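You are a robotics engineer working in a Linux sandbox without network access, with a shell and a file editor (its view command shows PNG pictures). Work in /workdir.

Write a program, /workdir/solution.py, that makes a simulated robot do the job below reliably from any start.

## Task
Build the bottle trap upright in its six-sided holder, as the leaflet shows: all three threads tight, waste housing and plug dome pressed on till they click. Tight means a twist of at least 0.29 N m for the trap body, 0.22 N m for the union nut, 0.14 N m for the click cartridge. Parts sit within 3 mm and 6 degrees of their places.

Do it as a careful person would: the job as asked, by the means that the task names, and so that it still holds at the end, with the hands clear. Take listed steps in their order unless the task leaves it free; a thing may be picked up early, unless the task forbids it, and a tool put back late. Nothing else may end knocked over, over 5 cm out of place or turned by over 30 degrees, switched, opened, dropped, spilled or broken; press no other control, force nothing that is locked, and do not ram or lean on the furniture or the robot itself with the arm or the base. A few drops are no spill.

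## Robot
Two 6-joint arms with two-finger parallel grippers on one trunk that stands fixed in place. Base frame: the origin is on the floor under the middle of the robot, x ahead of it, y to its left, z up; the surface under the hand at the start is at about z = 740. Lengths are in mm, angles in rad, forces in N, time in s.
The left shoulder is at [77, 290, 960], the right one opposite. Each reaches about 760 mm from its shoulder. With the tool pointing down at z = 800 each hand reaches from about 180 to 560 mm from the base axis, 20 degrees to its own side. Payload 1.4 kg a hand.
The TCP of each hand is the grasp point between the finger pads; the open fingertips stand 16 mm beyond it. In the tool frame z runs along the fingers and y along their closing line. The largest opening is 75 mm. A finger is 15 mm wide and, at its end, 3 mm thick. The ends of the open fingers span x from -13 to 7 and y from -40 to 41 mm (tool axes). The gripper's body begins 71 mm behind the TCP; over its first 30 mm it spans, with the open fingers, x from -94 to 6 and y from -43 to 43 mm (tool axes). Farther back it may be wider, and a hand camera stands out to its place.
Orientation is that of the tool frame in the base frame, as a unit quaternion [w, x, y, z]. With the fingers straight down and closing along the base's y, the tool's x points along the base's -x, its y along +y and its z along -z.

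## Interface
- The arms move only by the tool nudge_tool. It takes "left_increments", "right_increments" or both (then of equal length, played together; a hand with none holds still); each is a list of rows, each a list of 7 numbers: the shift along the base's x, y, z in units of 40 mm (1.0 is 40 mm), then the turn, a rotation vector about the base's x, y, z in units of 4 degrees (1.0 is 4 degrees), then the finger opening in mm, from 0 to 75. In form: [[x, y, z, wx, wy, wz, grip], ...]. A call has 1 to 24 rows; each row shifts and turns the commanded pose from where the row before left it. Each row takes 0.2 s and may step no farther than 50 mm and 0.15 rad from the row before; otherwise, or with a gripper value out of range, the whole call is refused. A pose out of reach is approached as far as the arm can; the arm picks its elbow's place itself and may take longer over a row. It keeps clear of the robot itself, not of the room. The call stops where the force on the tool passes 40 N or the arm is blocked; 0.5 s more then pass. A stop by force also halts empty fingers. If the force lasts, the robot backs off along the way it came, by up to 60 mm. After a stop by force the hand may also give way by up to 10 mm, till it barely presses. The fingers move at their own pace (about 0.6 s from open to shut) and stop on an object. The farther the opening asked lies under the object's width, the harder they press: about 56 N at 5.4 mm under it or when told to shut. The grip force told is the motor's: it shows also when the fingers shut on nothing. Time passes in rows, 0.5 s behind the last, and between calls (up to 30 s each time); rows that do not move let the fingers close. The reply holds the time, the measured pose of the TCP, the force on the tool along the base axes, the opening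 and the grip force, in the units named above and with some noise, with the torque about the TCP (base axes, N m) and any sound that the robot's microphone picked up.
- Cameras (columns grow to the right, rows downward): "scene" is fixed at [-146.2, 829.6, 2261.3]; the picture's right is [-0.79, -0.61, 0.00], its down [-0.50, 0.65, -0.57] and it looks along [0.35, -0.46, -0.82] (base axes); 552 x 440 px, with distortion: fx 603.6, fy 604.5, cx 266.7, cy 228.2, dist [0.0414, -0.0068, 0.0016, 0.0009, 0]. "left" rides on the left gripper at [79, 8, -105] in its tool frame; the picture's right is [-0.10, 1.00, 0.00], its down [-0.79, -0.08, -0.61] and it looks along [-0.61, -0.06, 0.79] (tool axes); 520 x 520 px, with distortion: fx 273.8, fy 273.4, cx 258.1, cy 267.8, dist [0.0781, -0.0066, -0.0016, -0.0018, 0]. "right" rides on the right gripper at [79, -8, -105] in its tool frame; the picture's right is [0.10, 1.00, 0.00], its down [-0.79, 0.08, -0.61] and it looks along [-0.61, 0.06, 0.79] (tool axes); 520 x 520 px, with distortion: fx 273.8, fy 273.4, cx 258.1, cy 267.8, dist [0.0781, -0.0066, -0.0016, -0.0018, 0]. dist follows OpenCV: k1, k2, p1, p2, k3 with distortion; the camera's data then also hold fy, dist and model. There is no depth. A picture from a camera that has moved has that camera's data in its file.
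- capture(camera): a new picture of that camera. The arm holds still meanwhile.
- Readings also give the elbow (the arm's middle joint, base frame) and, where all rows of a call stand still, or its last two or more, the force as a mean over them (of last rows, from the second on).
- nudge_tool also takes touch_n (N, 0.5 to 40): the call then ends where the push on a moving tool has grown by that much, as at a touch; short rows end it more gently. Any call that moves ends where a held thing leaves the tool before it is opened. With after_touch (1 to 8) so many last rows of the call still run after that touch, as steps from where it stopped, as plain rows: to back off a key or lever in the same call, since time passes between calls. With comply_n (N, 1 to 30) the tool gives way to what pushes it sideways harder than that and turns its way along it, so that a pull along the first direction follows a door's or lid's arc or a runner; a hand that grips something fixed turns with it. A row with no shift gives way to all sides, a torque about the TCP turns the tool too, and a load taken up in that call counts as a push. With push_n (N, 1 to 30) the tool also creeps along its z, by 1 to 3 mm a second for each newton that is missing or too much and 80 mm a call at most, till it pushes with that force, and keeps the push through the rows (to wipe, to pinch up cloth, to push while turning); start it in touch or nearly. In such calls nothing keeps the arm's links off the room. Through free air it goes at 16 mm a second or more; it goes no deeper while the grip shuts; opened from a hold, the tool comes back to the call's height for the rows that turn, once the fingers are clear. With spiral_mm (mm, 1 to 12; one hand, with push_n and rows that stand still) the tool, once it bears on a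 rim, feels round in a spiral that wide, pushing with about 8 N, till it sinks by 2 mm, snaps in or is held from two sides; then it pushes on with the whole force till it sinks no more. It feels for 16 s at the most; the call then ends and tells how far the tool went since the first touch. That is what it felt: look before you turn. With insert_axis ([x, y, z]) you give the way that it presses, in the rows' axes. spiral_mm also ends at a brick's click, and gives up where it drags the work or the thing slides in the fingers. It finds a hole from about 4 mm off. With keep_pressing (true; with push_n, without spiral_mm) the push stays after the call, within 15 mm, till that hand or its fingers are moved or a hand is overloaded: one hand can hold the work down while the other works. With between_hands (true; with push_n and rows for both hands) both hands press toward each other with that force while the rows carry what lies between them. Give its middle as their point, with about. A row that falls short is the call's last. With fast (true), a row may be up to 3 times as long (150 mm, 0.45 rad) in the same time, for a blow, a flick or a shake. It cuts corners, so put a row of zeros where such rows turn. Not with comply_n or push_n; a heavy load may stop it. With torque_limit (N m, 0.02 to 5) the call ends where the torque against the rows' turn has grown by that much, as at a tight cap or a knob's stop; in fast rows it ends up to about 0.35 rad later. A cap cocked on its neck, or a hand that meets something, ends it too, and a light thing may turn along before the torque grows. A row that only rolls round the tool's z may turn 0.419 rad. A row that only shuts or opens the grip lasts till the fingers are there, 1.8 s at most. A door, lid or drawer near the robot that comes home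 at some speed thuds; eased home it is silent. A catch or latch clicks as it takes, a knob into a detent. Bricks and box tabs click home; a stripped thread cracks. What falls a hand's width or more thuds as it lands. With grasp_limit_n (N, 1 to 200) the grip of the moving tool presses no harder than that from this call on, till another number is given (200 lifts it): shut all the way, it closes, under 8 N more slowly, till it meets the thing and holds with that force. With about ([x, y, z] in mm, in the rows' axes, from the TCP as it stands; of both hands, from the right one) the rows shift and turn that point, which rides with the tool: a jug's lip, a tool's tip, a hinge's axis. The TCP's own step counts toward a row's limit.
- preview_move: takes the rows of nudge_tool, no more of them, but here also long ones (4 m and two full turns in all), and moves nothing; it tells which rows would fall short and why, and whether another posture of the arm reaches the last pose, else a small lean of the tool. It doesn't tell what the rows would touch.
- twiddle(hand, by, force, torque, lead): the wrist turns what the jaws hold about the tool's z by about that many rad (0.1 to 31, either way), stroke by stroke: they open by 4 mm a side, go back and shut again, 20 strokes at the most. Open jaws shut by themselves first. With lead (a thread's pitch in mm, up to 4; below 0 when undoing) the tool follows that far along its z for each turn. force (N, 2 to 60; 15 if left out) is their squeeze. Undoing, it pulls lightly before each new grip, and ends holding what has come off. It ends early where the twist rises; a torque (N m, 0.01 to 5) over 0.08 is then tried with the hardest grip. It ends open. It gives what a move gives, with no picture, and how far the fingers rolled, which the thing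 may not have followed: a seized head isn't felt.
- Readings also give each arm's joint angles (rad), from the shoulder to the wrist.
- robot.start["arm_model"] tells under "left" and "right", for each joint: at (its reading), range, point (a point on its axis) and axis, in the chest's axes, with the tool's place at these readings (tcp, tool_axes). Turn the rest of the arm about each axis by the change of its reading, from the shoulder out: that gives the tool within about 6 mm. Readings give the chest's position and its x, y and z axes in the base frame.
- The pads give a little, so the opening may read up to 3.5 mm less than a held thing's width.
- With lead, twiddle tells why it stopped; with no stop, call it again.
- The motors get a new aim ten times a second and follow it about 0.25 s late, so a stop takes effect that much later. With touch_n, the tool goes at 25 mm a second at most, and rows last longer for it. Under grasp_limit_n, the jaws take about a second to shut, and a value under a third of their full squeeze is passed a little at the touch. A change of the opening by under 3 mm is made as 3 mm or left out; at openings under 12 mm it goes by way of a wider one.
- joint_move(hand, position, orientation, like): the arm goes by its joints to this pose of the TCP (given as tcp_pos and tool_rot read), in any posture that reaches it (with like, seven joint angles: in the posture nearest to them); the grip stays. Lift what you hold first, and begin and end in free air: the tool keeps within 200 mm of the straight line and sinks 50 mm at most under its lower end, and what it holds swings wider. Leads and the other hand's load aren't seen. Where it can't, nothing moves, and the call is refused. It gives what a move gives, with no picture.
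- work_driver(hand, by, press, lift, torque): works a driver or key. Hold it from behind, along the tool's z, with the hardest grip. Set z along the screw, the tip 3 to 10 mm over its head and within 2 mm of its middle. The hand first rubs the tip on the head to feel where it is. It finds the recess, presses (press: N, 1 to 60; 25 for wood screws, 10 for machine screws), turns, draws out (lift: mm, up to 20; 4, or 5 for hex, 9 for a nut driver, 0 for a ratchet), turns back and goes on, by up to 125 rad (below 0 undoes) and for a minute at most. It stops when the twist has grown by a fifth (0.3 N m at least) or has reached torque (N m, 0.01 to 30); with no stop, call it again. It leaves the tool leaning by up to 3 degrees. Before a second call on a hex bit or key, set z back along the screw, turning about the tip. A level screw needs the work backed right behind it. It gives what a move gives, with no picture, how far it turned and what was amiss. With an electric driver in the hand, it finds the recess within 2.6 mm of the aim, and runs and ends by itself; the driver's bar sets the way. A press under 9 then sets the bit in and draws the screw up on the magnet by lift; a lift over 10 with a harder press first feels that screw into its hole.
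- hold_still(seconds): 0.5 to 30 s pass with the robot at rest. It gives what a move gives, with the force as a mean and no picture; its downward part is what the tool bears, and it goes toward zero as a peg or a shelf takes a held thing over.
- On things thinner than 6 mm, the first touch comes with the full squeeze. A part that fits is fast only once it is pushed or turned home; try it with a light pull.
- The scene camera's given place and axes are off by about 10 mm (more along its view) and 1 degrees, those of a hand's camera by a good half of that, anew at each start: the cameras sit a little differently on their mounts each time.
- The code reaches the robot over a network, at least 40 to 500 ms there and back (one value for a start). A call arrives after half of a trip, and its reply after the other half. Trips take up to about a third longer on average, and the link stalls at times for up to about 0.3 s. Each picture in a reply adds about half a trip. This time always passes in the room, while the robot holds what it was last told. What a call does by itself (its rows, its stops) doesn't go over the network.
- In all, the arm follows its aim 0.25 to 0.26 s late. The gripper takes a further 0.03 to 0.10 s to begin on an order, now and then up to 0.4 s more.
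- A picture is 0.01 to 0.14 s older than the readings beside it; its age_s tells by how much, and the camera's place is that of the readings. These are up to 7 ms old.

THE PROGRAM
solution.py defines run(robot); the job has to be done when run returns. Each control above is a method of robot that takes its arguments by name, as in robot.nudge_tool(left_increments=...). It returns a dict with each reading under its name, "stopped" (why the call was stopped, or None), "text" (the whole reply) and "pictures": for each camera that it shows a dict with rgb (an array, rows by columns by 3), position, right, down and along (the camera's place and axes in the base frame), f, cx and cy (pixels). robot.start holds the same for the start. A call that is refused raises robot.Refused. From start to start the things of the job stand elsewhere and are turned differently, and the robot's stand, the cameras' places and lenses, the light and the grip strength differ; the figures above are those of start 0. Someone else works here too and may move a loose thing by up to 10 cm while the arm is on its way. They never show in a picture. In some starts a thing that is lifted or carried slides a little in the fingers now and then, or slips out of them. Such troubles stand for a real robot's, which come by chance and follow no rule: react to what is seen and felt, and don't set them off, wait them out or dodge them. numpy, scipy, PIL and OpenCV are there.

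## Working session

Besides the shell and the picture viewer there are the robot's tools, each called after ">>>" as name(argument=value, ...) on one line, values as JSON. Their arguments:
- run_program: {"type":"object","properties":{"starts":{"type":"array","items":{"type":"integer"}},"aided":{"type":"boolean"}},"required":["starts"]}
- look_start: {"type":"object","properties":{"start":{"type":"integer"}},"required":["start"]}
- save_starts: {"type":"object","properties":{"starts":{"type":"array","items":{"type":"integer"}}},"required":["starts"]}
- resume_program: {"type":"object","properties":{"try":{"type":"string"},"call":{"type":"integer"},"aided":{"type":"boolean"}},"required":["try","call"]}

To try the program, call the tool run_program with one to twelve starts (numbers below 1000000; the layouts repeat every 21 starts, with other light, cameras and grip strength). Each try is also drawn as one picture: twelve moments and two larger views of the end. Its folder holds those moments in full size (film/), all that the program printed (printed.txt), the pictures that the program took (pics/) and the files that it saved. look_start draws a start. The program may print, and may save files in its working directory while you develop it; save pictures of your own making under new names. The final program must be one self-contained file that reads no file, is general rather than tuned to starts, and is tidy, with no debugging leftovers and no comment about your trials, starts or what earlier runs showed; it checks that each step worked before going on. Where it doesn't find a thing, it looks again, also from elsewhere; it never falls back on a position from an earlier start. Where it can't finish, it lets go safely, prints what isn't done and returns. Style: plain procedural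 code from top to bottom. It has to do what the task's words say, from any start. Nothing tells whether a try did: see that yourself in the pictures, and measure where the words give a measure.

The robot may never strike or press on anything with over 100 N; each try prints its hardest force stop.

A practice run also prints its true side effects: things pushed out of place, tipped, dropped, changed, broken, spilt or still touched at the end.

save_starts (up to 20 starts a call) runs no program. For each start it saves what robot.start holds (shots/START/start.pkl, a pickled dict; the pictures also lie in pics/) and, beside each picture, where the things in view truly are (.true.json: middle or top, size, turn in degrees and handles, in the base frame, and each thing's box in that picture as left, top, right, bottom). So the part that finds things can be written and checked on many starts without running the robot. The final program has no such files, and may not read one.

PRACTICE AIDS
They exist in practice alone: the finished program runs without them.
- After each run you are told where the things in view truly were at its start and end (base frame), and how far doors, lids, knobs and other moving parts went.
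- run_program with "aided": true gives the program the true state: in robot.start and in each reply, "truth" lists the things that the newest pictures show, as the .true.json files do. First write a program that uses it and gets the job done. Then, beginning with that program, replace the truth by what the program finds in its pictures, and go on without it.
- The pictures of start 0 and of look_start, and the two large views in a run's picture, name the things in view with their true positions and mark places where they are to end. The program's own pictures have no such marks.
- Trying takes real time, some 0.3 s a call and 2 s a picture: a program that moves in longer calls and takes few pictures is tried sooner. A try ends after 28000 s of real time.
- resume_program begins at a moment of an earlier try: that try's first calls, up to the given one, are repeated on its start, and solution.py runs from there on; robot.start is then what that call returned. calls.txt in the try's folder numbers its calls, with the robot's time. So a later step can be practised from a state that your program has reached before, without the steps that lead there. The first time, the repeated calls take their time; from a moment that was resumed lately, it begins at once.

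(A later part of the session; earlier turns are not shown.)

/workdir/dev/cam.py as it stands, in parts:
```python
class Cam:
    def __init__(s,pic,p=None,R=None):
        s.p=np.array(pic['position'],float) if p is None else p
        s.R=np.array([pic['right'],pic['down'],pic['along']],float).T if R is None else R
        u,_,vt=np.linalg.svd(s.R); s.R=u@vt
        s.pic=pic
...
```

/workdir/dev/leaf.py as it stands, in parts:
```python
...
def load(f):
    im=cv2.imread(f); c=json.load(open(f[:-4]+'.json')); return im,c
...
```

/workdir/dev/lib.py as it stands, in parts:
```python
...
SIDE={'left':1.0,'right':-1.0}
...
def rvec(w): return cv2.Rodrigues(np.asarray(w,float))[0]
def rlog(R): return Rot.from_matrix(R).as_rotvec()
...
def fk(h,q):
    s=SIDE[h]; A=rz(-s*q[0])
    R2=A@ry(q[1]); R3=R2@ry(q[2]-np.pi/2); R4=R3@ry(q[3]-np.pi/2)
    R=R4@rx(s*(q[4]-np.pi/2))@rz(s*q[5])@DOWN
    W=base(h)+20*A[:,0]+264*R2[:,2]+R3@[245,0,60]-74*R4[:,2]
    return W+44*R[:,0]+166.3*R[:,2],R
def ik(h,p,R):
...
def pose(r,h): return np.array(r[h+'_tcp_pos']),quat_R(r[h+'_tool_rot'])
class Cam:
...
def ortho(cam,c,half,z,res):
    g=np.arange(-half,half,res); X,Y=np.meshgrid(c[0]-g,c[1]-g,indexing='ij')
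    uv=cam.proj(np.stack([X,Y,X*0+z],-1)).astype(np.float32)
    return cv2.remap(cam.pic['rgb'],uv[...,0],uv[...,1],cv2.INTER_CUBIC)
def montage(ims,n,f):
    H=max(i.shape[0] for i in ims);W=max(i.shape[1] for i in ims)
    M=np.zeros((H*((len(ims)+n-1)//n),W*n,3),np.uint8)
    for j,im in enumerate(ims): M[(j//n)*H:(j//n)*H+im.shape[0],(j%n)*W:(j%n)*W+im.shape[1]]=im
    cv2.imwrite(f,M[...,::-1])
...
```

View /workdir/dev/a.png

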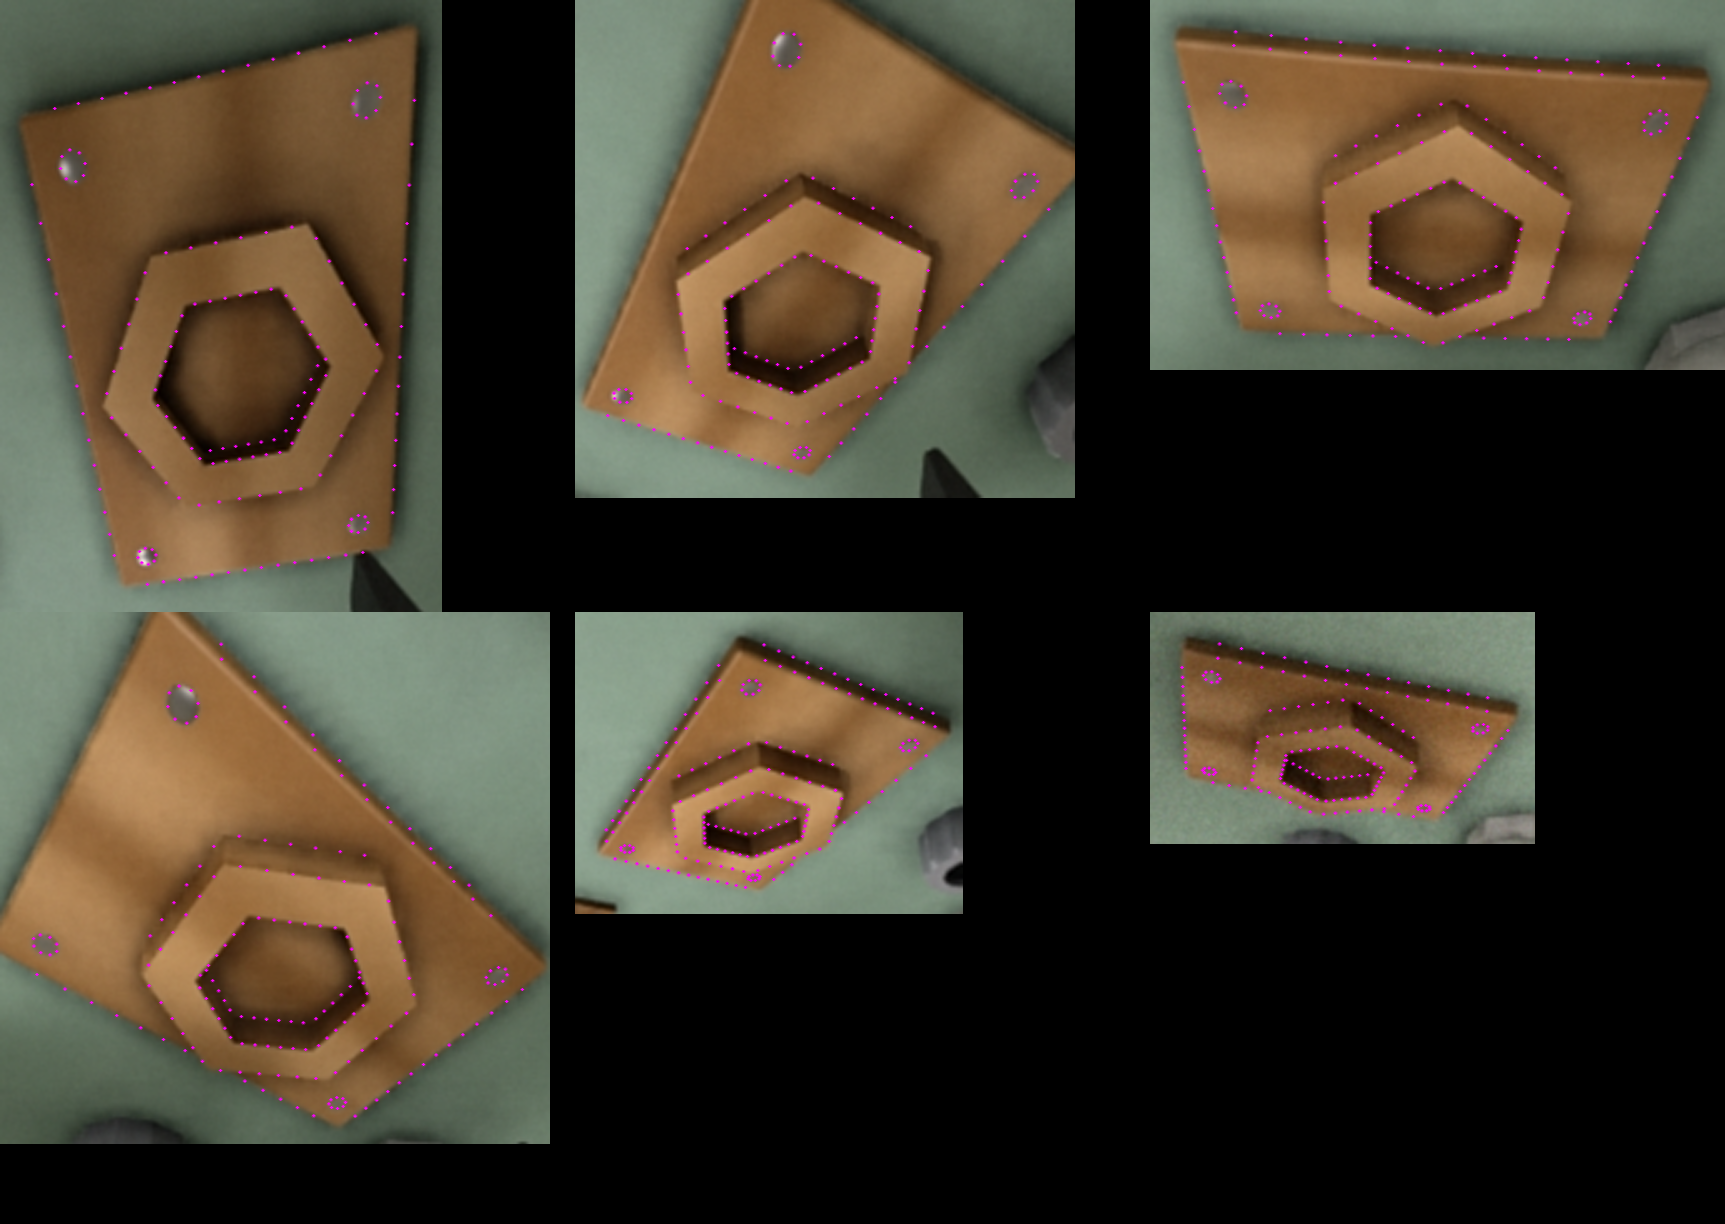

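```bash
cd /workdir
cd dev && cat > em1.py <<'EOF'
from lib import *
from scipy.optimize import least_squares
L=pickle.load(open('../runs/005_start4/log.pkl','rb')); d,poses=pickle.load(open('ba1.pkl','rb'))
st=pickle.load(open('../shots/4/start.pkl','rb'))
MOUNT={}
for h in SIDE:
    acc=[]
    for s in range(40):
        st=pickle.load(open(f'../shots/{s}/start.pkl','rb')); p,R=pose(st,h); c=Cam(st['pictures'][h]); acc.append(np.r_[R.T@(c.p-p),rlog(R.T@c.R)])
    m=np.mean(acc,0); print(h,m.round(4).tolist(),np.std(acc,0).round(4)); MOUNT[h]=(m[:3],rvec(m[3:]))
    print(rvec(m[3:]).round(4).tolist())
def grav(q):
    a2=q[1];a3=q[1]+q[2]-0.24;b=q[1]+q[2]+q[3]-np.pi
    w=-0.16*np.sin(b)*np.cos(q[4]-np.pi/2)*1.3
    return np.array([0,0.264*2.8*np.sin(a2)+0.252*2*np.sin(a3)+w,0.252*2*np.sin(a3)+w,w,0.1*np.cos(b)*np.sin(q[4]-np.pi/2),0])
h='left'
D=[]
for r,(p,R) in zip(L,poses):
    if r['hand']!=h: continue
    c=Cam(r['pictures'][h]); Rt=c.R@MOUNT[h][1].T; pt=c.p-Rt@MOUNT[h][0]; D.append((ik(h,pt,Rt),p+[20,0,0],R,pt,Rt))
for q,p,R,pt,Rt in D:
    Rtt=R@MOUNT[h][1].T; ptt=p-Rtt@MOUNT[h][0]
    print(q,'tcp err',ptt-pt,'dq',np.degrees(ik(h,ptt,Rtt)-q))
for mode in ('off','off+grav','off+grav+world'):
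    def res(x):
        out=[]
        for q,p,R,_,_ in D:
            pt,Rt=fk(h,q+x[:6]/57.3+('grav' in mode)*x[12:18]/57.3*grav(q))
            cp=pt+Rt@(MOUNT[h][0]+x[6:9]); cR=Rt@rvec(x[9:12]/57.3)@MOUNT[h][1]
            if 'world' in mode: cp=cp+x[18:21]
            H=np.array([520,100,750]); out.append(np.r_[cR.T@(H-cp)-R.T@(H-p),rlog(cR.T@R)*57.3])
        return np.r_[np.ravel(out),x[:6]/10,x[6:9]/10,x[9:12]/2,x[12:18]/10,x[18:]/20]
    s=least_squares(res,np.zeros(21)); print(mode,s.x); print(s.fun[:6*len(D)].reshape(-1,6).std(0))
print(s.fun[:6*len(D)].reshape(-1,6))
EOF
python3 em1.py
```

```text
left [79.1482, 7.7105, -104.8171, -0.4966, -0.5473, 1.6019] [0.36 0.38 0.26 0.   0.   0.  ]
[[-0.0977, -0.787, -0.6091], [0.9952, -0.0774, -0.0596], [-0.0003, -0.612, 0.7908]]
right [79.2686, -7.7772, -104.7243, -0.5334, -0.4838, 1.4153] [0.48 0.31 0.29 0.   0.   0.  ]
[[0.0976, -0.787, -0.6091], [0.9952, 0.0773, 0.0596], [0.0002, -0.612, 0.7908]]
[ 0.55  1.04  0.7   1.39  1.57 -1.1 ] tcp err [-0.7   1.51 -5.13] dq [ 1.07  2.7  -3.23  2.18  3.66  1.74]
[ 0.36  0.79  1.16  1.09  1.24 -1.27] tcp err [-3.6  -0.26 -8.04] dq [ 1.59  1.71 -1.34  1.23  3.96  1.95]
[ 0.23  0.74  0.93  1.42  1.23 -1.4 ] tcp err [-4.45 -1.79 -7.08] dq [ 1.84  1.22 -0.63  0.94  4.    2.05]
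[ 0.39  0.66  1.4   0.8   1.36 -0.62] tcp err [-0.32 -0.8  -7.99] dq [ 1.21  2.24 -2.15  1.61  3.33  1.55]
[ 0.3   0.43  1.42  1.02  1.34 -0.7 ] tcp err [-0.96 -2.07 -6.37] dq [ 1.65  2.13 -1.93  1.7   3.66  1.84]
[0.44 0.63 1.45 0.71 1.57 0.02] tcp err [ 3.23 -0.57 -6.89] dq [ 0.8   2.62 -2.94  1.94  2.83  1.18]
[0.44 0.35 1.55 0.9  1.57 0.02] tcp err [ 3.35  0.21 -6.53] dq [ 0.84  2.25 -1.81  1.13  2.92  1.24]
[0.49 0.69 1.33 0.84 1.78 0.64] tcp err [ 6.06  1.29 -5.9 ] dq [ 0.51  2.93 -3.66  2.27  3.    1.01]
[0.58 0.48 1.35 1.05 1.8  0.73] tcp err [ 6.86  1.67 -6.07] dq [ 0.47  2.38 -2.18  1.01  3.1   0.83]
[0.51 0.87 1.03 1.15 1.9  1.28] tcp err [ 5.6   1.56 -5.54] dq [ 0.71  2.34 -2.75  1.23  3.43  0.69]
[-0.04  0.77  1.09  1.38  0.88 -1.72] tcp err [-5.32 -5.55 -8.22] dq [ 2.17  0.89 -0.67  0.65  3.99  2.24]
[ 0.05  0.14  2.04  0.52  1.   -0.86] tcp err [ -0.95  -3.18 -10.32] dq [ 2.04  1.61 -0.55  0.03  3.88  2.49]
[ 0.46 -0.12  2.35  0.22  1.59  0.02] tcp err [ 5.54  1.94 -7.32] dq [ 0.31  2.68 -1.27  0.07  2.32  0.93]
[0.82 0.18 1.99 0.55 2.14 0.88] tcp err [ 9.08  2.48 -1.95] dq [-0.06  1.94 -1.34 -0.1   2.88 -0.14]
[0.89 0.85 0.95 1.43 2.26 1.71] tcp err [11.8   2.93 -0.74] dq [-0.05  1.47 -1.28 -0.34  3.96 -0.25]
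off [ 0.97 -0.64  0.62  0.38  3.63  1.25 -2.64 -0.65  9.77  0.6   0.5  -0.01  0.    0.    0.    0.    0.    0.    0.    0.    0.  ]
[1.01 0.79 0.78 0.42 0.35 0.67]
off+grav [ 0.96  1.51  0.38  1.37  3.64  1.28 -1.26 -0.93  7.5   0.54  0.31  0.02  0.   -0.73 -3.26  5.18  7.15  0.    0.    0.    0.  ]
[0.66 0.43 0.69 0.25 0.21 0.26]
off+grav+world [ 0.84 -1.24  1.25  1.61  3.65  1.27 -1.54 -1.27  4.12  0.52  0.1   0.05  0.    0.81 -2.02  3.93  1.31  0.    6.91 -4.1  -5.34]
[0.4  0.35 0.58 0.18 0.21 0.18]
[[ 0.17 -0.24  0.2   0.    0.52  0.04]
 [-0.64 -0.4   0.2   0.32  0.26  0.15]
 [-0.17  0.31  0.33  0.35  0.11  0.23]
 [ 0.24 -0.25  0.   -0.14  0.08  0.07]
 [-0.64  0.35 -0.24  0.28 -0.05  0.05]
 [ 0.08  0.51  0.21 -0.05 -0.23 -0.18]
 [-0.22  0.09  0.2   0.07 -0.16 -0.14]
 [ 0.68  0.45  0.12  0.33  0.1  -0.05]
 [ 0.05 -0.2   0.53  0.16  0.07  0.03]
 [-0.45 -0.6  -1.53 -0.03 -0.18  0.03]
 [ 0.24  0.4   0.24  0.45 -0.18  0.31]
 [ 0.73 -0.5  -0.63  0.    0.24 -0.05]
 [ 0.29 -0.05 -0.2   0.04 -0.31 -0.39]
 [-0.23  0.16 -0.53  0.15 -0.08  0.17]
 [-0.15 -0.05  1.14 -0.16  0.14 -0.21]]
```

```bash
cd /workdir
cd dev && python3 - <<'EOF'
from lib import *
L=pickle.load(open('../runs/005_start4/log.pkl','rb')); d,poses=pickle.load(open('ba1.pkl','rb'))
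cams=[Cam(r['pictures'][r['hand']],p+[20,0,0],R) for r,(p,R) in zip(L,poses)]
ims=[]
for i,z in ((0,746),(5,746),(6,746),(6,754),(12,746),(12,754)):
    im=ortho(cams[i],(465,-140),130,z,0.4)[150:500].copy()
    for k in range(-120,121,20): im[::4,int((130-k)/0.4)]=255
    for k in range(-60,61,20): im[int((130-k)/0.4)-150,::4]=255
    ims.append(im)
montage(ims,2,'a.png')
EOF
```

```text
(no output)
```

View /workdir/dev/a.png

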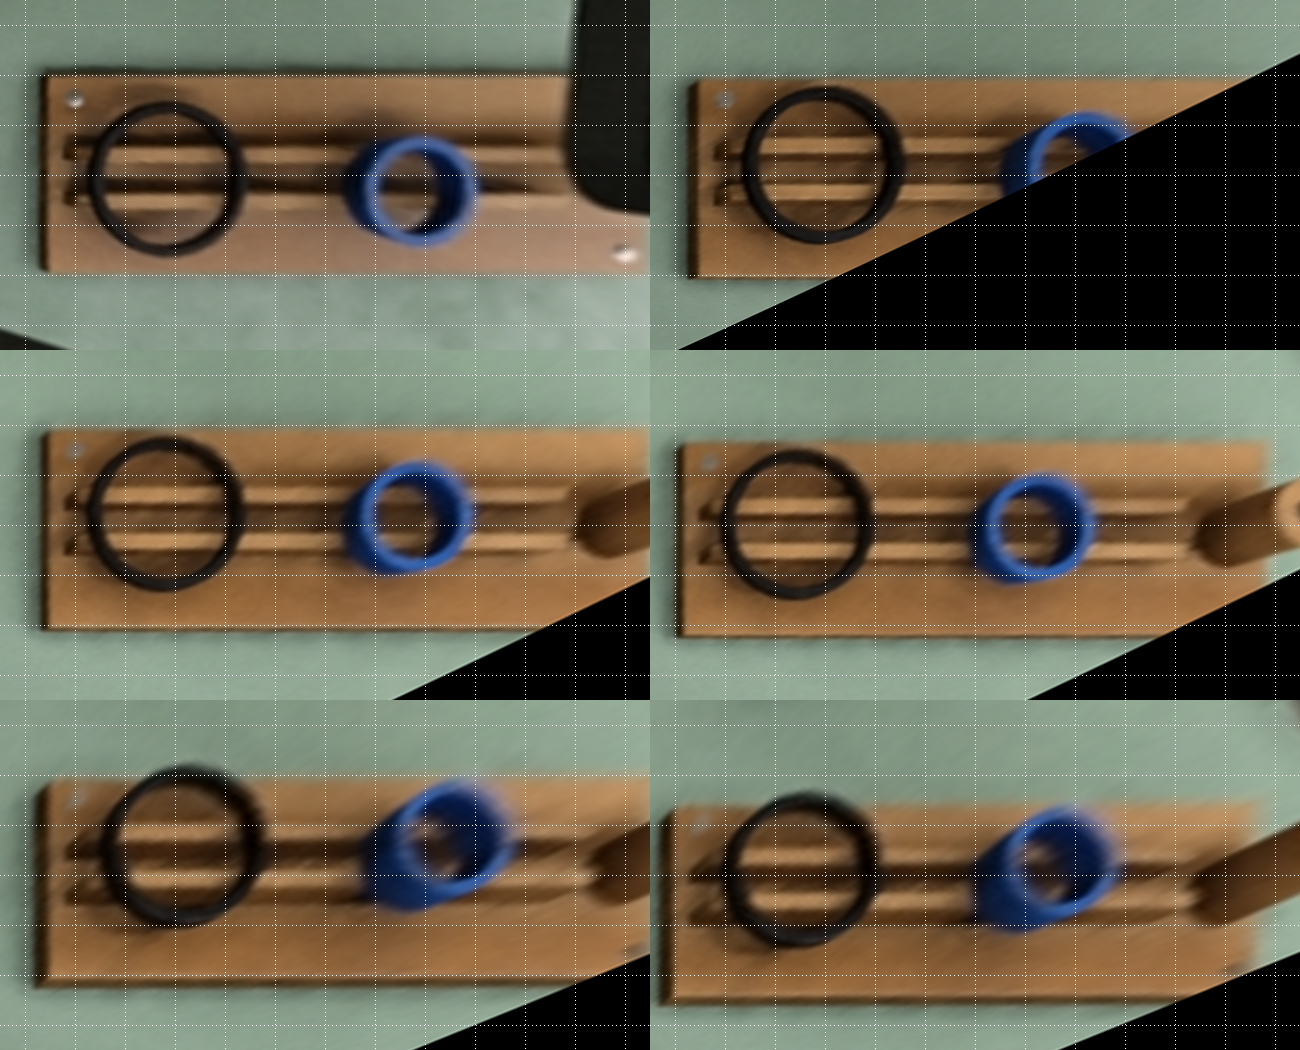

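```bash
cd /workdir
cd dev && python3 - <<'EOF'
from lib import *
ims=[]
for s,h in ((4,'left'),(7,'right'),(9,'left')):
    st=pickle.load(open(f'../shots/{s}/start.pkl','rb')); im=st['pictures'][h]['rgb'].astype(float)
    im=(255*(im/255)**0.5).astype(np.uint8)
    ims.append(cv2.resize(im[200:520],None,fx=1.8,fy=1.8,interpolation=cv2.INTER_CUBIC))
    if s==4:
        z=[cv2.resize(im[215:295,x:x+65],None,fx=7.2,fy=7.2,interpolation=cv2.INTER_CUBIC) for x in (145,325)]; ims.append(np.hstack(z))
montage(ims,2,'a.png')
EOF
```

```text
(no output)
```

View /workdir/dev/a.png

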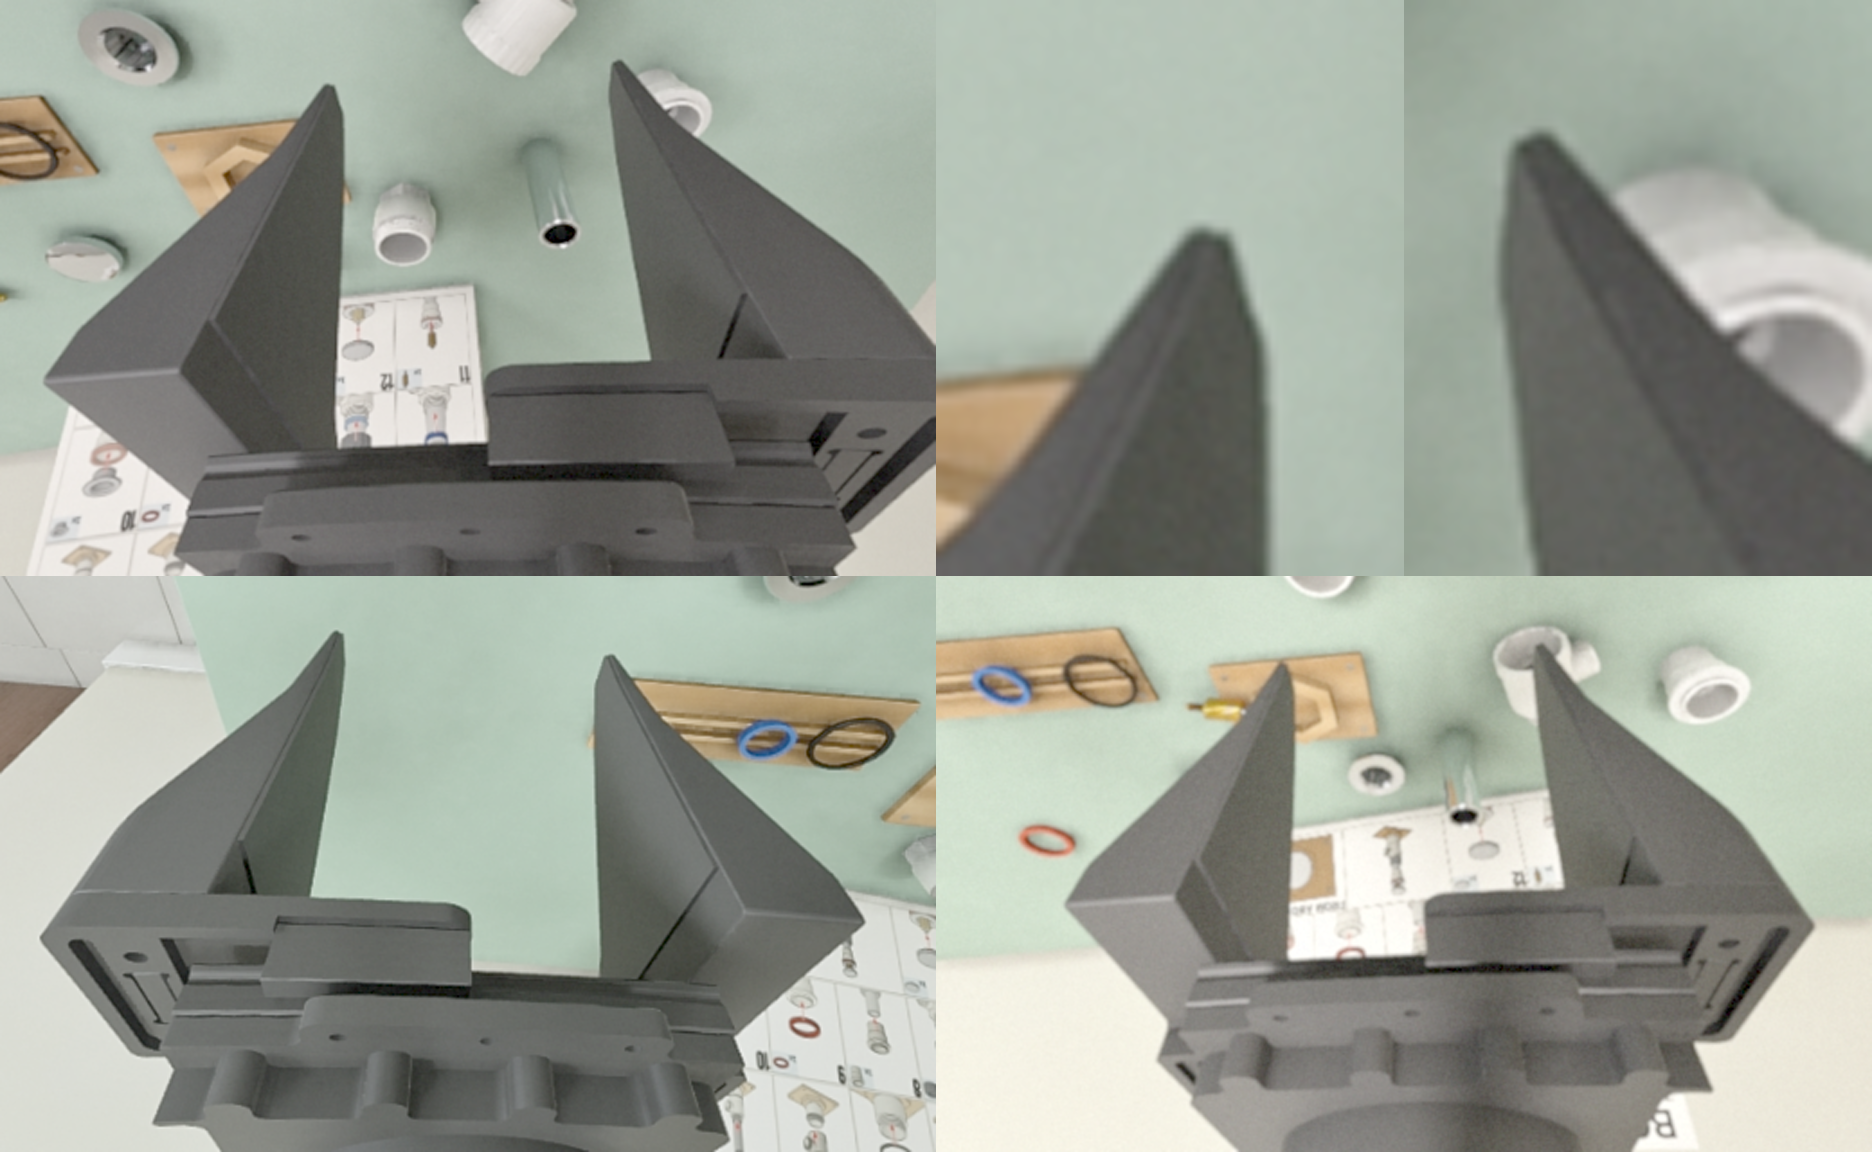

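```bash
mkdir -p /workdir/dev/src && cd /workdir/dev
cat > build.sh <<'EOF'
#!/bin/bash
cd /workdir/dev
python3 - "$@" <<'PY'
import glob,sys
core='\n\n\n'.join(open(f).read().strip('\n') for f in sorted(glob.glob('src/*.py')))+'\n'
open('core.py','w').write(core)
open('../solution.py','w').write(core+''.join('\n\n'+open(f).read() for f in sys.argv[1:]))
PY
python3 -c "import ast;ast.parse(open('/workdir/solution.py').read())"
EOF
chmod +x build.sh
cat > src/10_math.py <<'EOF'
"""Builds the bottle trap in its holder, step by step as the leaflet shows.

Lengths are in mm, angles in rad. A pose is a pair (place, rotation matrix) in the base frame.
"""
from types import SimpleNamespace

import cv2
import numpy as np
from scipy.optimize import least_squares
from scipy.spatial.transform import Rotation

TABLE = 740.0
SIDE = {"left": 1.0, "right": -1.0}
OTHER = {"left": "right", "right": "left"}
UP = np.array([0.0, 0.0, 1.0])
DOWN = np.diag([-1.0, 1.0, -1.0])
DEG = np.pi / 180

S = SimpleNamespace()  # what the program knows about the robot and the table


class Trouble(Exception):
    """A step did not work out."""


# ---------------------------------------------------------------- geometry

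def rx(a):
    c, s = np.cos(a), np.sin(a)
    return np.array([[1, 0, 0], [0, c, -s], [0, s, c]])


def ry(a):
    c, s = np.cos(a), np.sin(a)
    return np.array([[c, 0, s], [0, 1, 0], [-s, 0, c]])


def rz(a):
    c, s = np.cos(a), np.sin(a)
    return np.array([[c, -s, 0], [s, c, 0], [0, 0, 1]])


def turn(vector):
    return cv2.Rodrigues(np.asarray(vector, float))[0]


def turn_vector(R):
    return Rotation.from_matrix(R).as_rotvec()


def norm(v):
    return np.linalg.norm(v, axis=-1)


def unit(v):
    return v / np.maximum(norm(v), 1e-9)[..., None]


def wrap(a, period=2 * np.pi):
    return (a + period / 2) % period - period / 2


def bearing(v):
    return np.arctan2(v[1], v[0])


def level(a):
    return np.array([np.cos(a), np.sin(a), 0.0])


def swing(a, b):
    """The shortest turn that takes direction a to direction b."""
    axis = np.cross(a, b)
    return turn(unit(axis) * np.arctan2(norm(axis), a @ b))


def compose(a, b):
    return a[0] + a[1] @ b[0], a[1] @ b[1]


def invert(a):
    return -a[1].T @ a[0], a[1].T


def place(pose, points):
    return np.asarray(points, float) @ pose[1].T + pose[0]


def tool(heading, tilt):
    """Fingers closing level, leaning from straight down toward the heading."""
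    return rz(heading) @ ry(-tilt) @ DOWN
EOF
cat > src/20_arm.py <<'EOF'
# ---------------------------------------------------------------- the arms

JOINT_LOW = np.array([-2.58, -1.53, 0.36, -1.535, 0.035, -2.059])
JOINT_HIGH = np.array([2.58, 2.05, 3.05, 1.535, 3.106, 2.059])
UPPER_ARM, FOREARM, FOREARM_BEND = 264.0, 252.24, 0.2402
WRIST_TO_TCP = np.array([44.0, 0.0, 166.3])
# An arm's errors: six joint offsets, the give of five joints under weight, the camera's shift and turn.
ERROR_USUAL = np.zeros(17)
ERROR_SPREAD = np.r_[[2.5 * DEG] * 6, [0.3 * DEG] * 2, [1.0 * DEG] * 3, [4.0] * 3, [0.5 * DEG] * 3]


def shoulder(hand):
    return np.array([60.0, 300.0 * SIDE[hand], 960.0])


def links(hand, q):
    """The places of shoulder, elbow, forearm's end and wrist, and the tool's pose."""
    s = SIDE[hand]
    column = rz(-s * q[0])
    upper = column @ ry(q[1])
    fore = upper @ ry(q[2] - np.pi / 2)
    wrist = fore @ ry(q[3] - np.pi / 2)
    R = wrist @ rx(s * (q[4] - np.pi / 2)) @ rz(s * q[5]) @ DOWN
    steps = [shoulder(hand) + 20 * column[:, 0], UPPER_ARM * upper[:, 2], fore @ [245, 0, 60], -74 * wrist[:, 2]]
    points = np.cumsum(steps, 0)
    return points, (points[3] + R @ WRIST_TO_TCP, R)


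def forward(hand, q):
    return links(hand, q)[1]


def inverse(hand, pose, loose=False):
    """The joint angles for a tool pose; None beyond the arm's length, unless loose."""
    s = SIDE[hand]
    wrist = pose[0] - pose[1] @ WRIST_TO_TCP - shoulder(hand)
    column = bearing(wrist)
    M = rz(-column) @ pose[1] @ DOWN
    pitch = np.arctan2(M[0, 2], M[2, 2])
    x = np.hypot(wrist[0], wrist[1]) - 20 + 74 * np.sin(pitch)
    z = wrist[2] + 74 * np.cos(pitch)
    c = (x * x + z * z - UPPER_ARM ** 2 - FOREARM ** 2) / (2 * UPPER_ARM * FOREARM)
    if abs(c) > 1 and not loose:
        return None
    bend = np.arccos(np.clip(c, -1, 1))
    q1 = np.arctan2(x, z) - np.arctan2(FOREARM * np.sin(bend), UPPER_ARM + FOREARM * np.cos(bend))
    q2 = bend + FOREARM_BEND
    return np.array([-s * column, q1, q2, pitch - q1 - q2 + np.pi,
                     np.pi / 2 - s * np.arcsin(np.clip(M[1, 2], -1, 1)), s * np.arctan2(M[1, 0], M[1, 1])])


def weight_torques(hand, q):
    """Roughly what the arm's own weight puts on its joints, in N m."""
    s = SIDE[hand]
    points, pose = links(hand, q)
    across = rz(-s * q[0])[:, 1]
    masses = [(1.47, (points[0] + points[1]) / 2), (0.98, (points[1] + points[2]) / 2),
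              (0.47, (points[2] + points[3]) / 2), (0.40, points[3]), (0.75, place(pose, [-36, 0, -100]))]
    axes = [across, across, across, s * unit(np.cross(across, -pose[1][:, 2])), -s * pose[1][:, 2]]
    pivots = [points[0], points[1], points[2], points[3], points[3]]
    torques = [0.0]
    for k, (axis, pivot) in enumerate(zip(axes, pivots)):
        lever = sum(m * (at - pivot) for m, at in masses[k:])
        torques.append(0.00981 * (lever[0] * axis[1] - lever[1] * axis[0]))
    return np.array(torques)


def joint_errors(hand, q, errors):
    return errors[:6] + np.r_[0, errors[6:11]] * weight_torques(hand, q)


def true_pose(hand, read, errors=None):
    """Where the tool really is when the motors read this pose."""
    errors = S.errors[hand] if errors is None else errors
    q = inverse(hand, read, loose=True)
    return forward(hand, q + joint_errors(hand, q, errors))


def motor_joints(hand, pose):
    """The motor angles that really put the tool at this pose, or None."""
    real = inverse(hand, pose)
    if real is None:
        return None
    q = real - S.errors[hand][:6]
    for _ in range(2):
        q = real - joint_errors(hand, q, S.errors[hand])
    return q


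def slack(hand, pose):
    """How far the nearest joint is from its limit at this pose; negative out of reach."""
    q = inverse(hand, pose)
    if q is None:
        return -1.0
    stretch = q[2] - JOINT_LOW[2]
    q = q - S.errors[hand][:6]
    return min((q - JOINT_LOW).min(), (JOINT_HIGH - q).min(), stretch)


def mount(hand, errors=None):
    """The hand camera's pose in the tool frame, as built or with an arm's errors."""
    s = SIDE[hand]
    at = np.array([79.2, 7.75 * s, -104.8])
    R = turn([-0.4966, -0.5473, 1.6019] if s > 0 else [-0.5334, -0.4838, 1.4153])
    return (at, R) if errors is None else (at + errors[11:14], turn(errors[14:17]) @ R)
EOF
cat > src/30_move.py <<'EOF'
# ---------------------------------------------------------------- moving

def read_pose(reply, hand):
    w, x, y, z = reply[hand + "_tool_rot"]
    return np.array(reply[hand + "_tcp_pos"], float), Rotation.from_quat([x, y, z, w]).as_matrix()


def note(reply):
    S.reply = reply
    for hand in SIDE:
        S.read[hand] = read_pose(reply, hand)
        S.gap[hand] = reply[hand + "_finger_gap"]
    return reply


def here(hand):
    return true_pose(hand, S.read[hand])


def aim(hand):
    return true_pose(hand, S.command[hand])


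def send(hand, path, **options):
    """Plays a path of motor poses with the grip that is set; gives the last reply."""
    for first in range(0, len(path), 24):
        rows = []
        for pose in path[first:first + 24]:
            before = S.command[hand]
            rows.append([*((pose[0] - before[0]) / 40), *(turn_vector(pose[1] @ before[1].T) / (4 * DEG)), S.grip[hand]])
            S.command[hand] = pose
        reply = note(S.robot.nudge_tool(**{hand + "_increments": np.array(rows).tolist()}, **options))
        if reply["stopped"] or "out of reach" in reply["text"]:
            S.command[hand] = S.read[hand]
            break
    return reply


def joint_path(hand, start, goal, step=30.0):
    """Motor poses from one set of motor angles to another."""
    probe = [forward(hand, start + (goal - start) * u) for u in np.linspace(0, 1, 9)]
    length = 8 * max(max(norm(b[0] - a[0]) / step, norm(turn_vector(b[1] @ a[1].T)) / 0.12)
                     for a, b in zip(probe, probe[1:]))
    rows = int(length) + 1
    return [forward(hand, start + (goal - start) * k / rows) for k in range(1, rows + 1)]


def go_by_joints(hand, pose):
    start = inverse(hand, S.command[hand], loose=True)
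    return send(hand, joint_path(hand, start, motor_joints(hand, pose)))


def set_grip(hand, opening, **options):
    S.grip[hand] = float(np.clip(opening, 0, 75))
    return send(hand, [S.command[hand]], **options)
EOF
cat > src/40_see.py <<'EOF'
# ---------------------------------------------------------------- pictures

def make_view(picture, hand=None):
    """A picture with its camera's true pose and the colour planes in which edges are sought."""
    u, _, vt = np.linalg.svd(np.array([picture["right"], picture["down"], picture["along"]], float).T)
    view = SimpleNamespace(lens=picture, rgb=picture["rgb"], hand=hand, pose=(np.array(picture["position"], float), u @ vt))
    red, green, blue = np.moveaxis(16 * np.sqrt(view.rgb.astype(np.float32) + 4), 2, 0)
    planes = np.dstack([(red + green + blue) / 3, 1.5 * (red - green), 0.4 * (red + green) - 0.8 * blue])
    view.planes = cv2.GaussianBlur(planes, (0, 0), 0.6)
    view.hidden = np.zeros(view.rgb.shape[:2], np.uint8)
    if hand:
        view.read = compose(view.pose, invert(mount(hand)))
        view.gap = S.gap[hand]
        locate_view(view)
    return view


def locate_view(view):
    errors = S.errors[view.hand]
    view.tool = true_pose(view.hand, view.read)
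    view.pose = compose(view.tool, mount(view.hand, errors))
    view.hidden = gripper_mask(view)


def gripper_mask(view):
    m = (view.rgb.max(2) < 62).astype(np.uint8)
    m[:215] = 0
    m = cv2.morphologyEx(m, cv2.MORPH_OPEN, np.ones((5, 5), np.uint8))
    return cv2.dilate(m, np.ones((11, 11), np.uint8))


def look(camera):
    picture = S.robot.capture(camera=camera)["pictures"][camera]
    return make_view(picture, camera if camera in SIDE else None)


def lens_pixels(lens, points):
    depth = np.maximum(points[..., 2], 1e-3)
    x, y = points[..., 0] / depth, points[..., 1] / depth
    k1, k2, p1, p2 = (lens.get("dist") or [0] * 4)[:4]
    r2 = np.minimum(x * x + y * y, 4)
    k = 1 + k1 * r2 + k2 * r2 * r2
    return np.stack([lens["f"] * (x * k + 2 * p1 * x * y + p2 * (r2 + 2 * x * x)) + lens["cx"],
                     lens.get("fy", lens["f"]) * (y * k + p1 * (r2 + 2 * y * y) + 2 * p2 * x * y) + lens["cy"]], -1)


def pixels(view, points):
    return lens_pixels(view.lens, (np.asarray(points, float) - view.pose[0]) @ view.pose[1])


def rays(view, uv):
    lens = view.lens
    uv = np.asarray(uv, float)
    points = np.concatenate([(uv - [lens["cx"], lens["cy"]]) / lens["f"], np.ones(uv.shape[:-1] + (1,))], -1)
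    for _ in range(12):
        points[..., :2] += 0.85 * (uv - lens_pixels(lens, points)) / lens["f"]
    return points @ view.pose[1].T


def sample(image, uv):
    """The image at a grid or list of pixel places; zero outside."""
    uv = np.clip(uv, -9, 9999).astype(np.float32)
    if uv.ndim == 2:
        return sample(image, uv[None])[0]
    return cv2.remap(image, uv[..., 0], uv[..., 1], cv2.INTER_LINEAR)


def in_sight(view, uv):
    height, width = view.hidden.shape
    inside = (uv.min(-1) > 4) & (uv[..., 0] < width - 5) & (uv[..., 1] < height - 5)
    return inside & (sample(view.hidden, uv) == 0)


def find_edges(view, uv, normals, reach, colour=None):
    """For each point, how far along its normal the best edge lies, and how clear that edge is."""
    steps = np.arange(-reach - 1.5, reach + 1.51, 0.5)
    lines = uv[:, None] + steps[None, :, None] * normals[:, None]
    along = (normals[:, ::-1] * [1, -1])[:, None]
    profile = sum(sample(view.planes, lines + k * along) for k in (-1, 0, 1)) / 3
    change = profile[:, 2:] - profile[:, :-2]
    slope = norm(change) if colour is None else np.maximum(change @ colour, 0)
    steps = steps[1:-1]
    middle = slope[:, 1:-1]
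    peak = (middle >= slope[:, :-2]) & (middle > slope[:, 2:]) & in_sight(view, lines[:, 2:-2])
    merit = peak * np.minimum(middle, 25) ** 0.7 * np.exp(-0.5 * (steps[1:-1] / (0.6 * reach)) ** 2)
    best = merit.argmax(1) + 1
    a, b, c = (slope[np.arange(len(uv)), best + k] for k in (-1, 0, 1))
    found = merit.max(1) > 0
    offset = steps[best] + 0.25 * (a - c) / np.minimum(a - 2 * b + c, -1e-6)
    return np.where(found, offset, 0), found * np.clip((b - 1.5) / 8, 0, 1)


def edge_terms(view, outline, pose, reach, colour=None):
    """An outline's misses in a picture, their weights, and how a shift and turn of the pose changes them."""
    points, tangents = outline(place(invert(pose), view.pose[0]))
    arms = points @ pose[1].T
    points = arms + pose[0]
    uv = pixels(view, points)
    seen = in_sight(view, uv) if len(uv) else np.zeros(0, bool)
    if not seen.any():
        return np.zeros(0), np.zeros(0), np.zeros((0, 6))
    uv, points, arms = uv[seen], points[seen], arms[seen]
    along = unit(pixels(view, points + 0.05 * tangents[seen] @ pose[1].T) - uv)
    normals = along[:, ::-1] * [-1, 1]
    misses, weights = find_edges(view, uv, normals, reach, colour)
    shift = np.stack([((pixels(view, points + 0.05 * e) - uv) * normals).sum(1) / 0.05 for e in np.eye(3)], 1)
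    return misses, weights, np.hstack([shift, np.cross(arms, shift)])


def fit_pose(views, outline, pose, spread, reaches=(6, 4, 3, 2, 1.5), colour=None, centre=None):
    """Moves a thing's pose till its outline lies on the pictures' edges.

    spread tells how far the pose may stray from centre (the first pose if left out): three shifts and
    three turns in the base axes, or their covariance. The fit's support is the share of the outline found.
    """
    centre = pose if centre is None else centre
    spread = np.asarray(spread, float)
    prior = np.diag(spread ** -2.0) if spread.ndim == 1 else np.linalg.inv(spread)
    for reach in reaches:
        misses, weights, J = (np.concatenate(t) for t in zip(*(edge_terms(v, outline, pose, reach, colour) for v in views)))
        strayed = np.r_[pose[0] - centre[0], turn_vector(pose[1] @ centre[1].T)]
        step = np.zeros(6)
        for scale in (reach, reach / 2, reach / 3, reach / 4):
            trust = weights / (1 + ((misses - J @ step) / scale) ** 2) ** 2 / max(reach / 2.5, 0.7) ** 2
            information = J.T @ (J * trust[:, None])
            step = np.linalg.solve(information + prior, J.T @ (trust * misses) - prior @ strayed)
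        pose = pose[0] + step[:3], turn(step[3:]) @ pose[1]
    hits = np.sqrt(weights) * np.exp(-0.5 * ((misses - J @ step) / 0.6) ** 2)
    return SimpleNamespace(pose=pose, information=information, count=len(hits), support=hits.sum() / max(len(hits), 1))
EOF
cat > src/50_fixed.py <<'EOF'
# ---------------------------------------------------------------- the holder and the rack

def rectangle(x0, x1, y0, y1):
    return np.array([[x0, y0], [x1, y0], [x1, y1], [x0, y1]], float)


def hexagon(flats):
    return np.array([level(k * np.pi / 3)[:2] for k in range(6)]) * flats / np.sqrt(3)


def across_flats(points):
    return 2 * np.abs(points[..., :2] @ np.array([level(np.pi / 6 + k * np.pi / 3)[:2] for k in range(3)]).T).max(-1)


def prism_edges(corners, low, high, eye, spacing=6.0, rim_only=False):
    """Points and directions along the level edges of a prism that show from the eye; clockwise corners make a hole."""
    points, tangents = [], []
    for a, b in zip(corners, np.roll(corners, -1, 0)):
        way = np.r_[unit(b - a), 0]
        facing = np.cross(way, UP) @ unit(eye - np.r_[(a + b) / 2, high])
        if rim_only:
            heights = [low if facing > 0 else high]
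        else:
            heights = [high] if facing < 0 else [low, high] if facing > 0.25 else []
        for z in heights:
            for u in np.linspace(0.08, 0.92, max(int(norm(b - a) / spacing), 2)):
                points.append([*(a + u * (b - a)), z])
                tangents.append(way)
    return np.reshape(points, (-1, 3)), np.reshape(tangents, (-1, 3))


def circle_edges(centre, radius, count):
    ways = np.array([level(a) for a in np.arange(count) * 2 * np.pi / count])
    return centre + radius * ways, np.cross(UP, ways)


def unhidden(curves, eye, solid, length):
    """Joins curves and keeps the points from which the way to the eye misses the solid."""
    points, tangents = (np.concatenate(c) for c in zip(*curves))
    ways = points[:, None] + np.arange(1.2, length, 1.2)[None, :, None] * unit(eye - points)[:, None]
    free = ~solid(ways).any(1)
    return points[free], tangents[free]


def holder_solid(points):
    flats = across_flats(points)
    return (flats > 46.3) & (flats < 72) & (points[..., 2] > 6) & (points[..., 2] < 18)


def holder_rim(eye):
    return unhidden([prism_edges(rectangle(-50, 50, -70, 70), 0, 6.1, eye, rim_only=True)], eye, holder_solid, 50)


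def holder_outline(eye):
    curves = [prism_edges(rectangle(-50, 50, -70, 70), 0, 6.1, eye), prism_edges(hexagon(72.5), 6.2, 18.5, eye),
              prism_edges(hexagon(46)[::-1], 6.2, 18.5, eye)]
    curves += [circle_edges([*c, 6.5], 3.3, 8) for c in rectangle(-38.1, 38.1, -58.1, 58.1)]
    return unhidden(curves, eye, holder_solid, 50)


def rack_rim(eye):
    return prism_edges(rectangle(-40, 40, -120, 120), 0, 6.1, eye, rim_only=True)


def wood_and_table(view):
    """For each pixel, +1 where it looks like wood and -1 where it looks like the table."""
    light, redness, yellowness = np.moveaxis(cv2.GaussianBlur(view.planes, (0, 0), 0.8), 2, 0)
    wood = (redness > 0.13 * light) & (yellowness > 0.13 * light)
    table = redness < -0.05 * light
    return (wood.astype(np.float32) - table) * (view.hidden == 0)


def find_plate(views, half, near, within, yaws):
    """The best place on the table for a wooden plate of this half size, and how well it matches."""
    cell = 5.0
    grid = np.arange(-within - 150, within + 151, cell)
    points = np.stack(np.broadcast_arrays(near[0] + grid[:, None], near[1] + grid[None], TABLE + 6), -1)
    plan = np.clip(sum(sample(wood_and_table(v), pixels(v, points)) for v in views), -1, 1)
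    offsets = np.stack(np.meshgrid(*[np.arange(-150, 151, cell)] * 2, indexing="ij"), -1)
    best = -1.0, None
    for yaw in yaws:
        beyond = (np.abs(offsets @ rz(yaw)[:2, :2]) - half).max(-1)
        inside, around = beyond < -3, (beyond > 4) & (beyond < 22)
        pattern = (inside / inside.sum() - around / around.sum()).astype(np.float32) / 2
        _, match, _, (j, i) = cv2.minMaxLoc(cv2.matchTemplate(plan, pattern, cv2.TM_CCORR))
        if match > best[0]:
            best = match, (np.array([*points[i + 30, j + 30, :2], TABLE]), rz(yaw))
    return best


def sight_plate(view, name, within):
    """The holder's or rack's pose as this picture shows it, or None."""
    half, rim, outline = PLATES[name]
    pose = S.fixed[name]
    if within > 10:
        yaws = bearing(pose[1][:, 0]) + np.arange(-9, 10, 3) * DEG
        match, pose = find_plate([view], half, pose[0], within, yaws)
        if match < 0.4:
            return None
    spread = [25] * 3 + [4 * DEG] * 3
    fit = fit_pose([view], rim, pose, spread, (14, 10, 7, 5, 3, 2)[0 if within > 10 else 2:], np.array([0, -0.8, -0.6]))
    fit = fit_pose([view], outline, fit.pose, spread, (3, 2, 1.5, 1.5), centre=pose)
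    return fit if fit.support > 0.55 and fit.count > 60 else None


PLATES = {"holder": ([50, 70], holder_rim, holder_outline), "rack": ([40, 120], rack_rim, rack_rim)}
EOF
cat > src/60_cal.py <<'EOF'
# ---------------------------------------------------------------- learning the arms' errors

def begin(robot):
    S.robot, S.read, S.gap, S.fixed, S.sightings = robot, {}, {}, {}, []
    note(robot.start)
    S.command = dict(S.read)
    S.grip = {hand: 75.0 for hand in SIDE}
    S.errors = {hand: ERROR_USUAL.copy() for hand in SIDE}
EOF
cat > dbg.py <<'EOF'
import pickle
np.set_printoptions(precision=2,suppress=True,linewidth=170)
def montage(ims,n,f):
    H=max(i.shape[0] for i in ims);W=max(i.shape[1] for i in ims)
    M=np.zeros((H*((len(ims)+n-1)//n),W*n,3),np.uint8)
    for j,im in enumerate(ims): M[(j//n)*H:(j//n)*H+im.shape[0],(j%n)*W:(j%n)*W+im.shape[1]]=im
    cv2.imwrite(f,M[...,::-1])
def draw(view,Ps,box=None,z=3,size=None,pad=12,gamma=1,cols=((255,0,255),(0,255,255),(255,255,0))):
    if not isinstance(Ps,list): Ps=[Ps]
    im=view.rgb; uvs=[pixels(view,P) for P in Ps]; uv=np.concatenate(uvs)
    if gamma!=1: im=(255*(im/255.)**gamma).astype(np.uint8)
    if box is None: box=np.clip(np.r_[uv.min(0)-pad,uv.max(0)+pad].astype(int),0,max(im.shape))
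    box=np.array(box)
    if box[2]-box[0]<4 or box[3]-box[1]<4: box=np.array([0,0,520,520])
    if size: z=size/max(box[2]-box[0],box[3]-box[1])
    out=cv2.resize(im[box[1]:box[3],box[0]:box[2]],None,fx=z,fy=z,interpolation=cv2.INTER_CUBIC)
    for k,uv in enumerate(uvs):
        for u in np.clip(uv,-999,999): cv2.circle(out,tuple(int(v) for v in ((u-box[:2]+0.5)*z-0.5)*16),13,cols[k%len(cols)],-1,cv2.LINE_AA,4)
    return out
def outl(view,outline,pose): return place(pose,outline(place(invert(pose),view.pose[0]))[0])
class FakeRobot:
    def __init__(s,st): s.start=st
def load_start(i): return pickle.load(open(f'/workdir/shots/{i}/start.pkl','rb'))
def truth_of(i):
    import json; T={}
    for j in (i%21,i%21+21):
        for c in ('scene','left','right'):
            try:
                for t in json.load(open(f'/workdir/shots/{j}/pics/000_{c}.true.json'))['things']: T[t['name']]=t
            except FileNotFoundError: pass
    return T
EOF
./build.sh && cat > dv.py <<'EOF'
exec(open('/workdir/dev/core.py').read()); exec(open('/workdir/dev/dbg.py').read())
EOF
cat > t1.py <<'EOF'
exec(open('dv.py').read())
import time
for i in range(40):
    st=load_start(i); begin(FakeRobot(st)); v=make_view(st['pictures']['scene']); t=time.time()
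    m,p=find_plate([v],[50,70],[450,0],550,np.arange(-90,90,5)*DEG); m2,p2=find_plate([v],[40,120],[450,0],550,np.arange(-90,90,5)*DEG)
    s=truth_of(i)['cup seal']
    print(i,round(m,2),p[0][:2],round(bearing(p[1][:,0])/DEG),'rack',round(m2,2),p2[0][:2],round(bearing(p2[1][:,0])/DEG),'seal',s['centre'][:2],'rel',place(invert(p),s['centre'])[:2],round(time.time()-t,2))
EOF
python3 t1.py
```

```text
Traceback (most recent call last):
  File "/workdir/dev/t1.py", line 5, in <module>
    m,p=find_plate([v],[50,70],[450,0],550,np.arange(-90,90,5)*DEG); m2,p2=find_plate([v],[40,120],[450,0],550,np.arange(-90,90,5)*DEG)
        ~~~~~~~~~~^^^^^^^^^^^^^^^^^^^^^^^^^^^^^^^^^^^^^^^^^^^^^^^^^
  File "<string>", line 466, in find_plate
  File "<string>", line 466, in <genexpr>
  File "<string>", line 305, in pixels
  File "<string>", line 297, in lens_pixels
ValueError: The truth value of an array with more than one element is ambiguous. Use a.any() or a.all()
```

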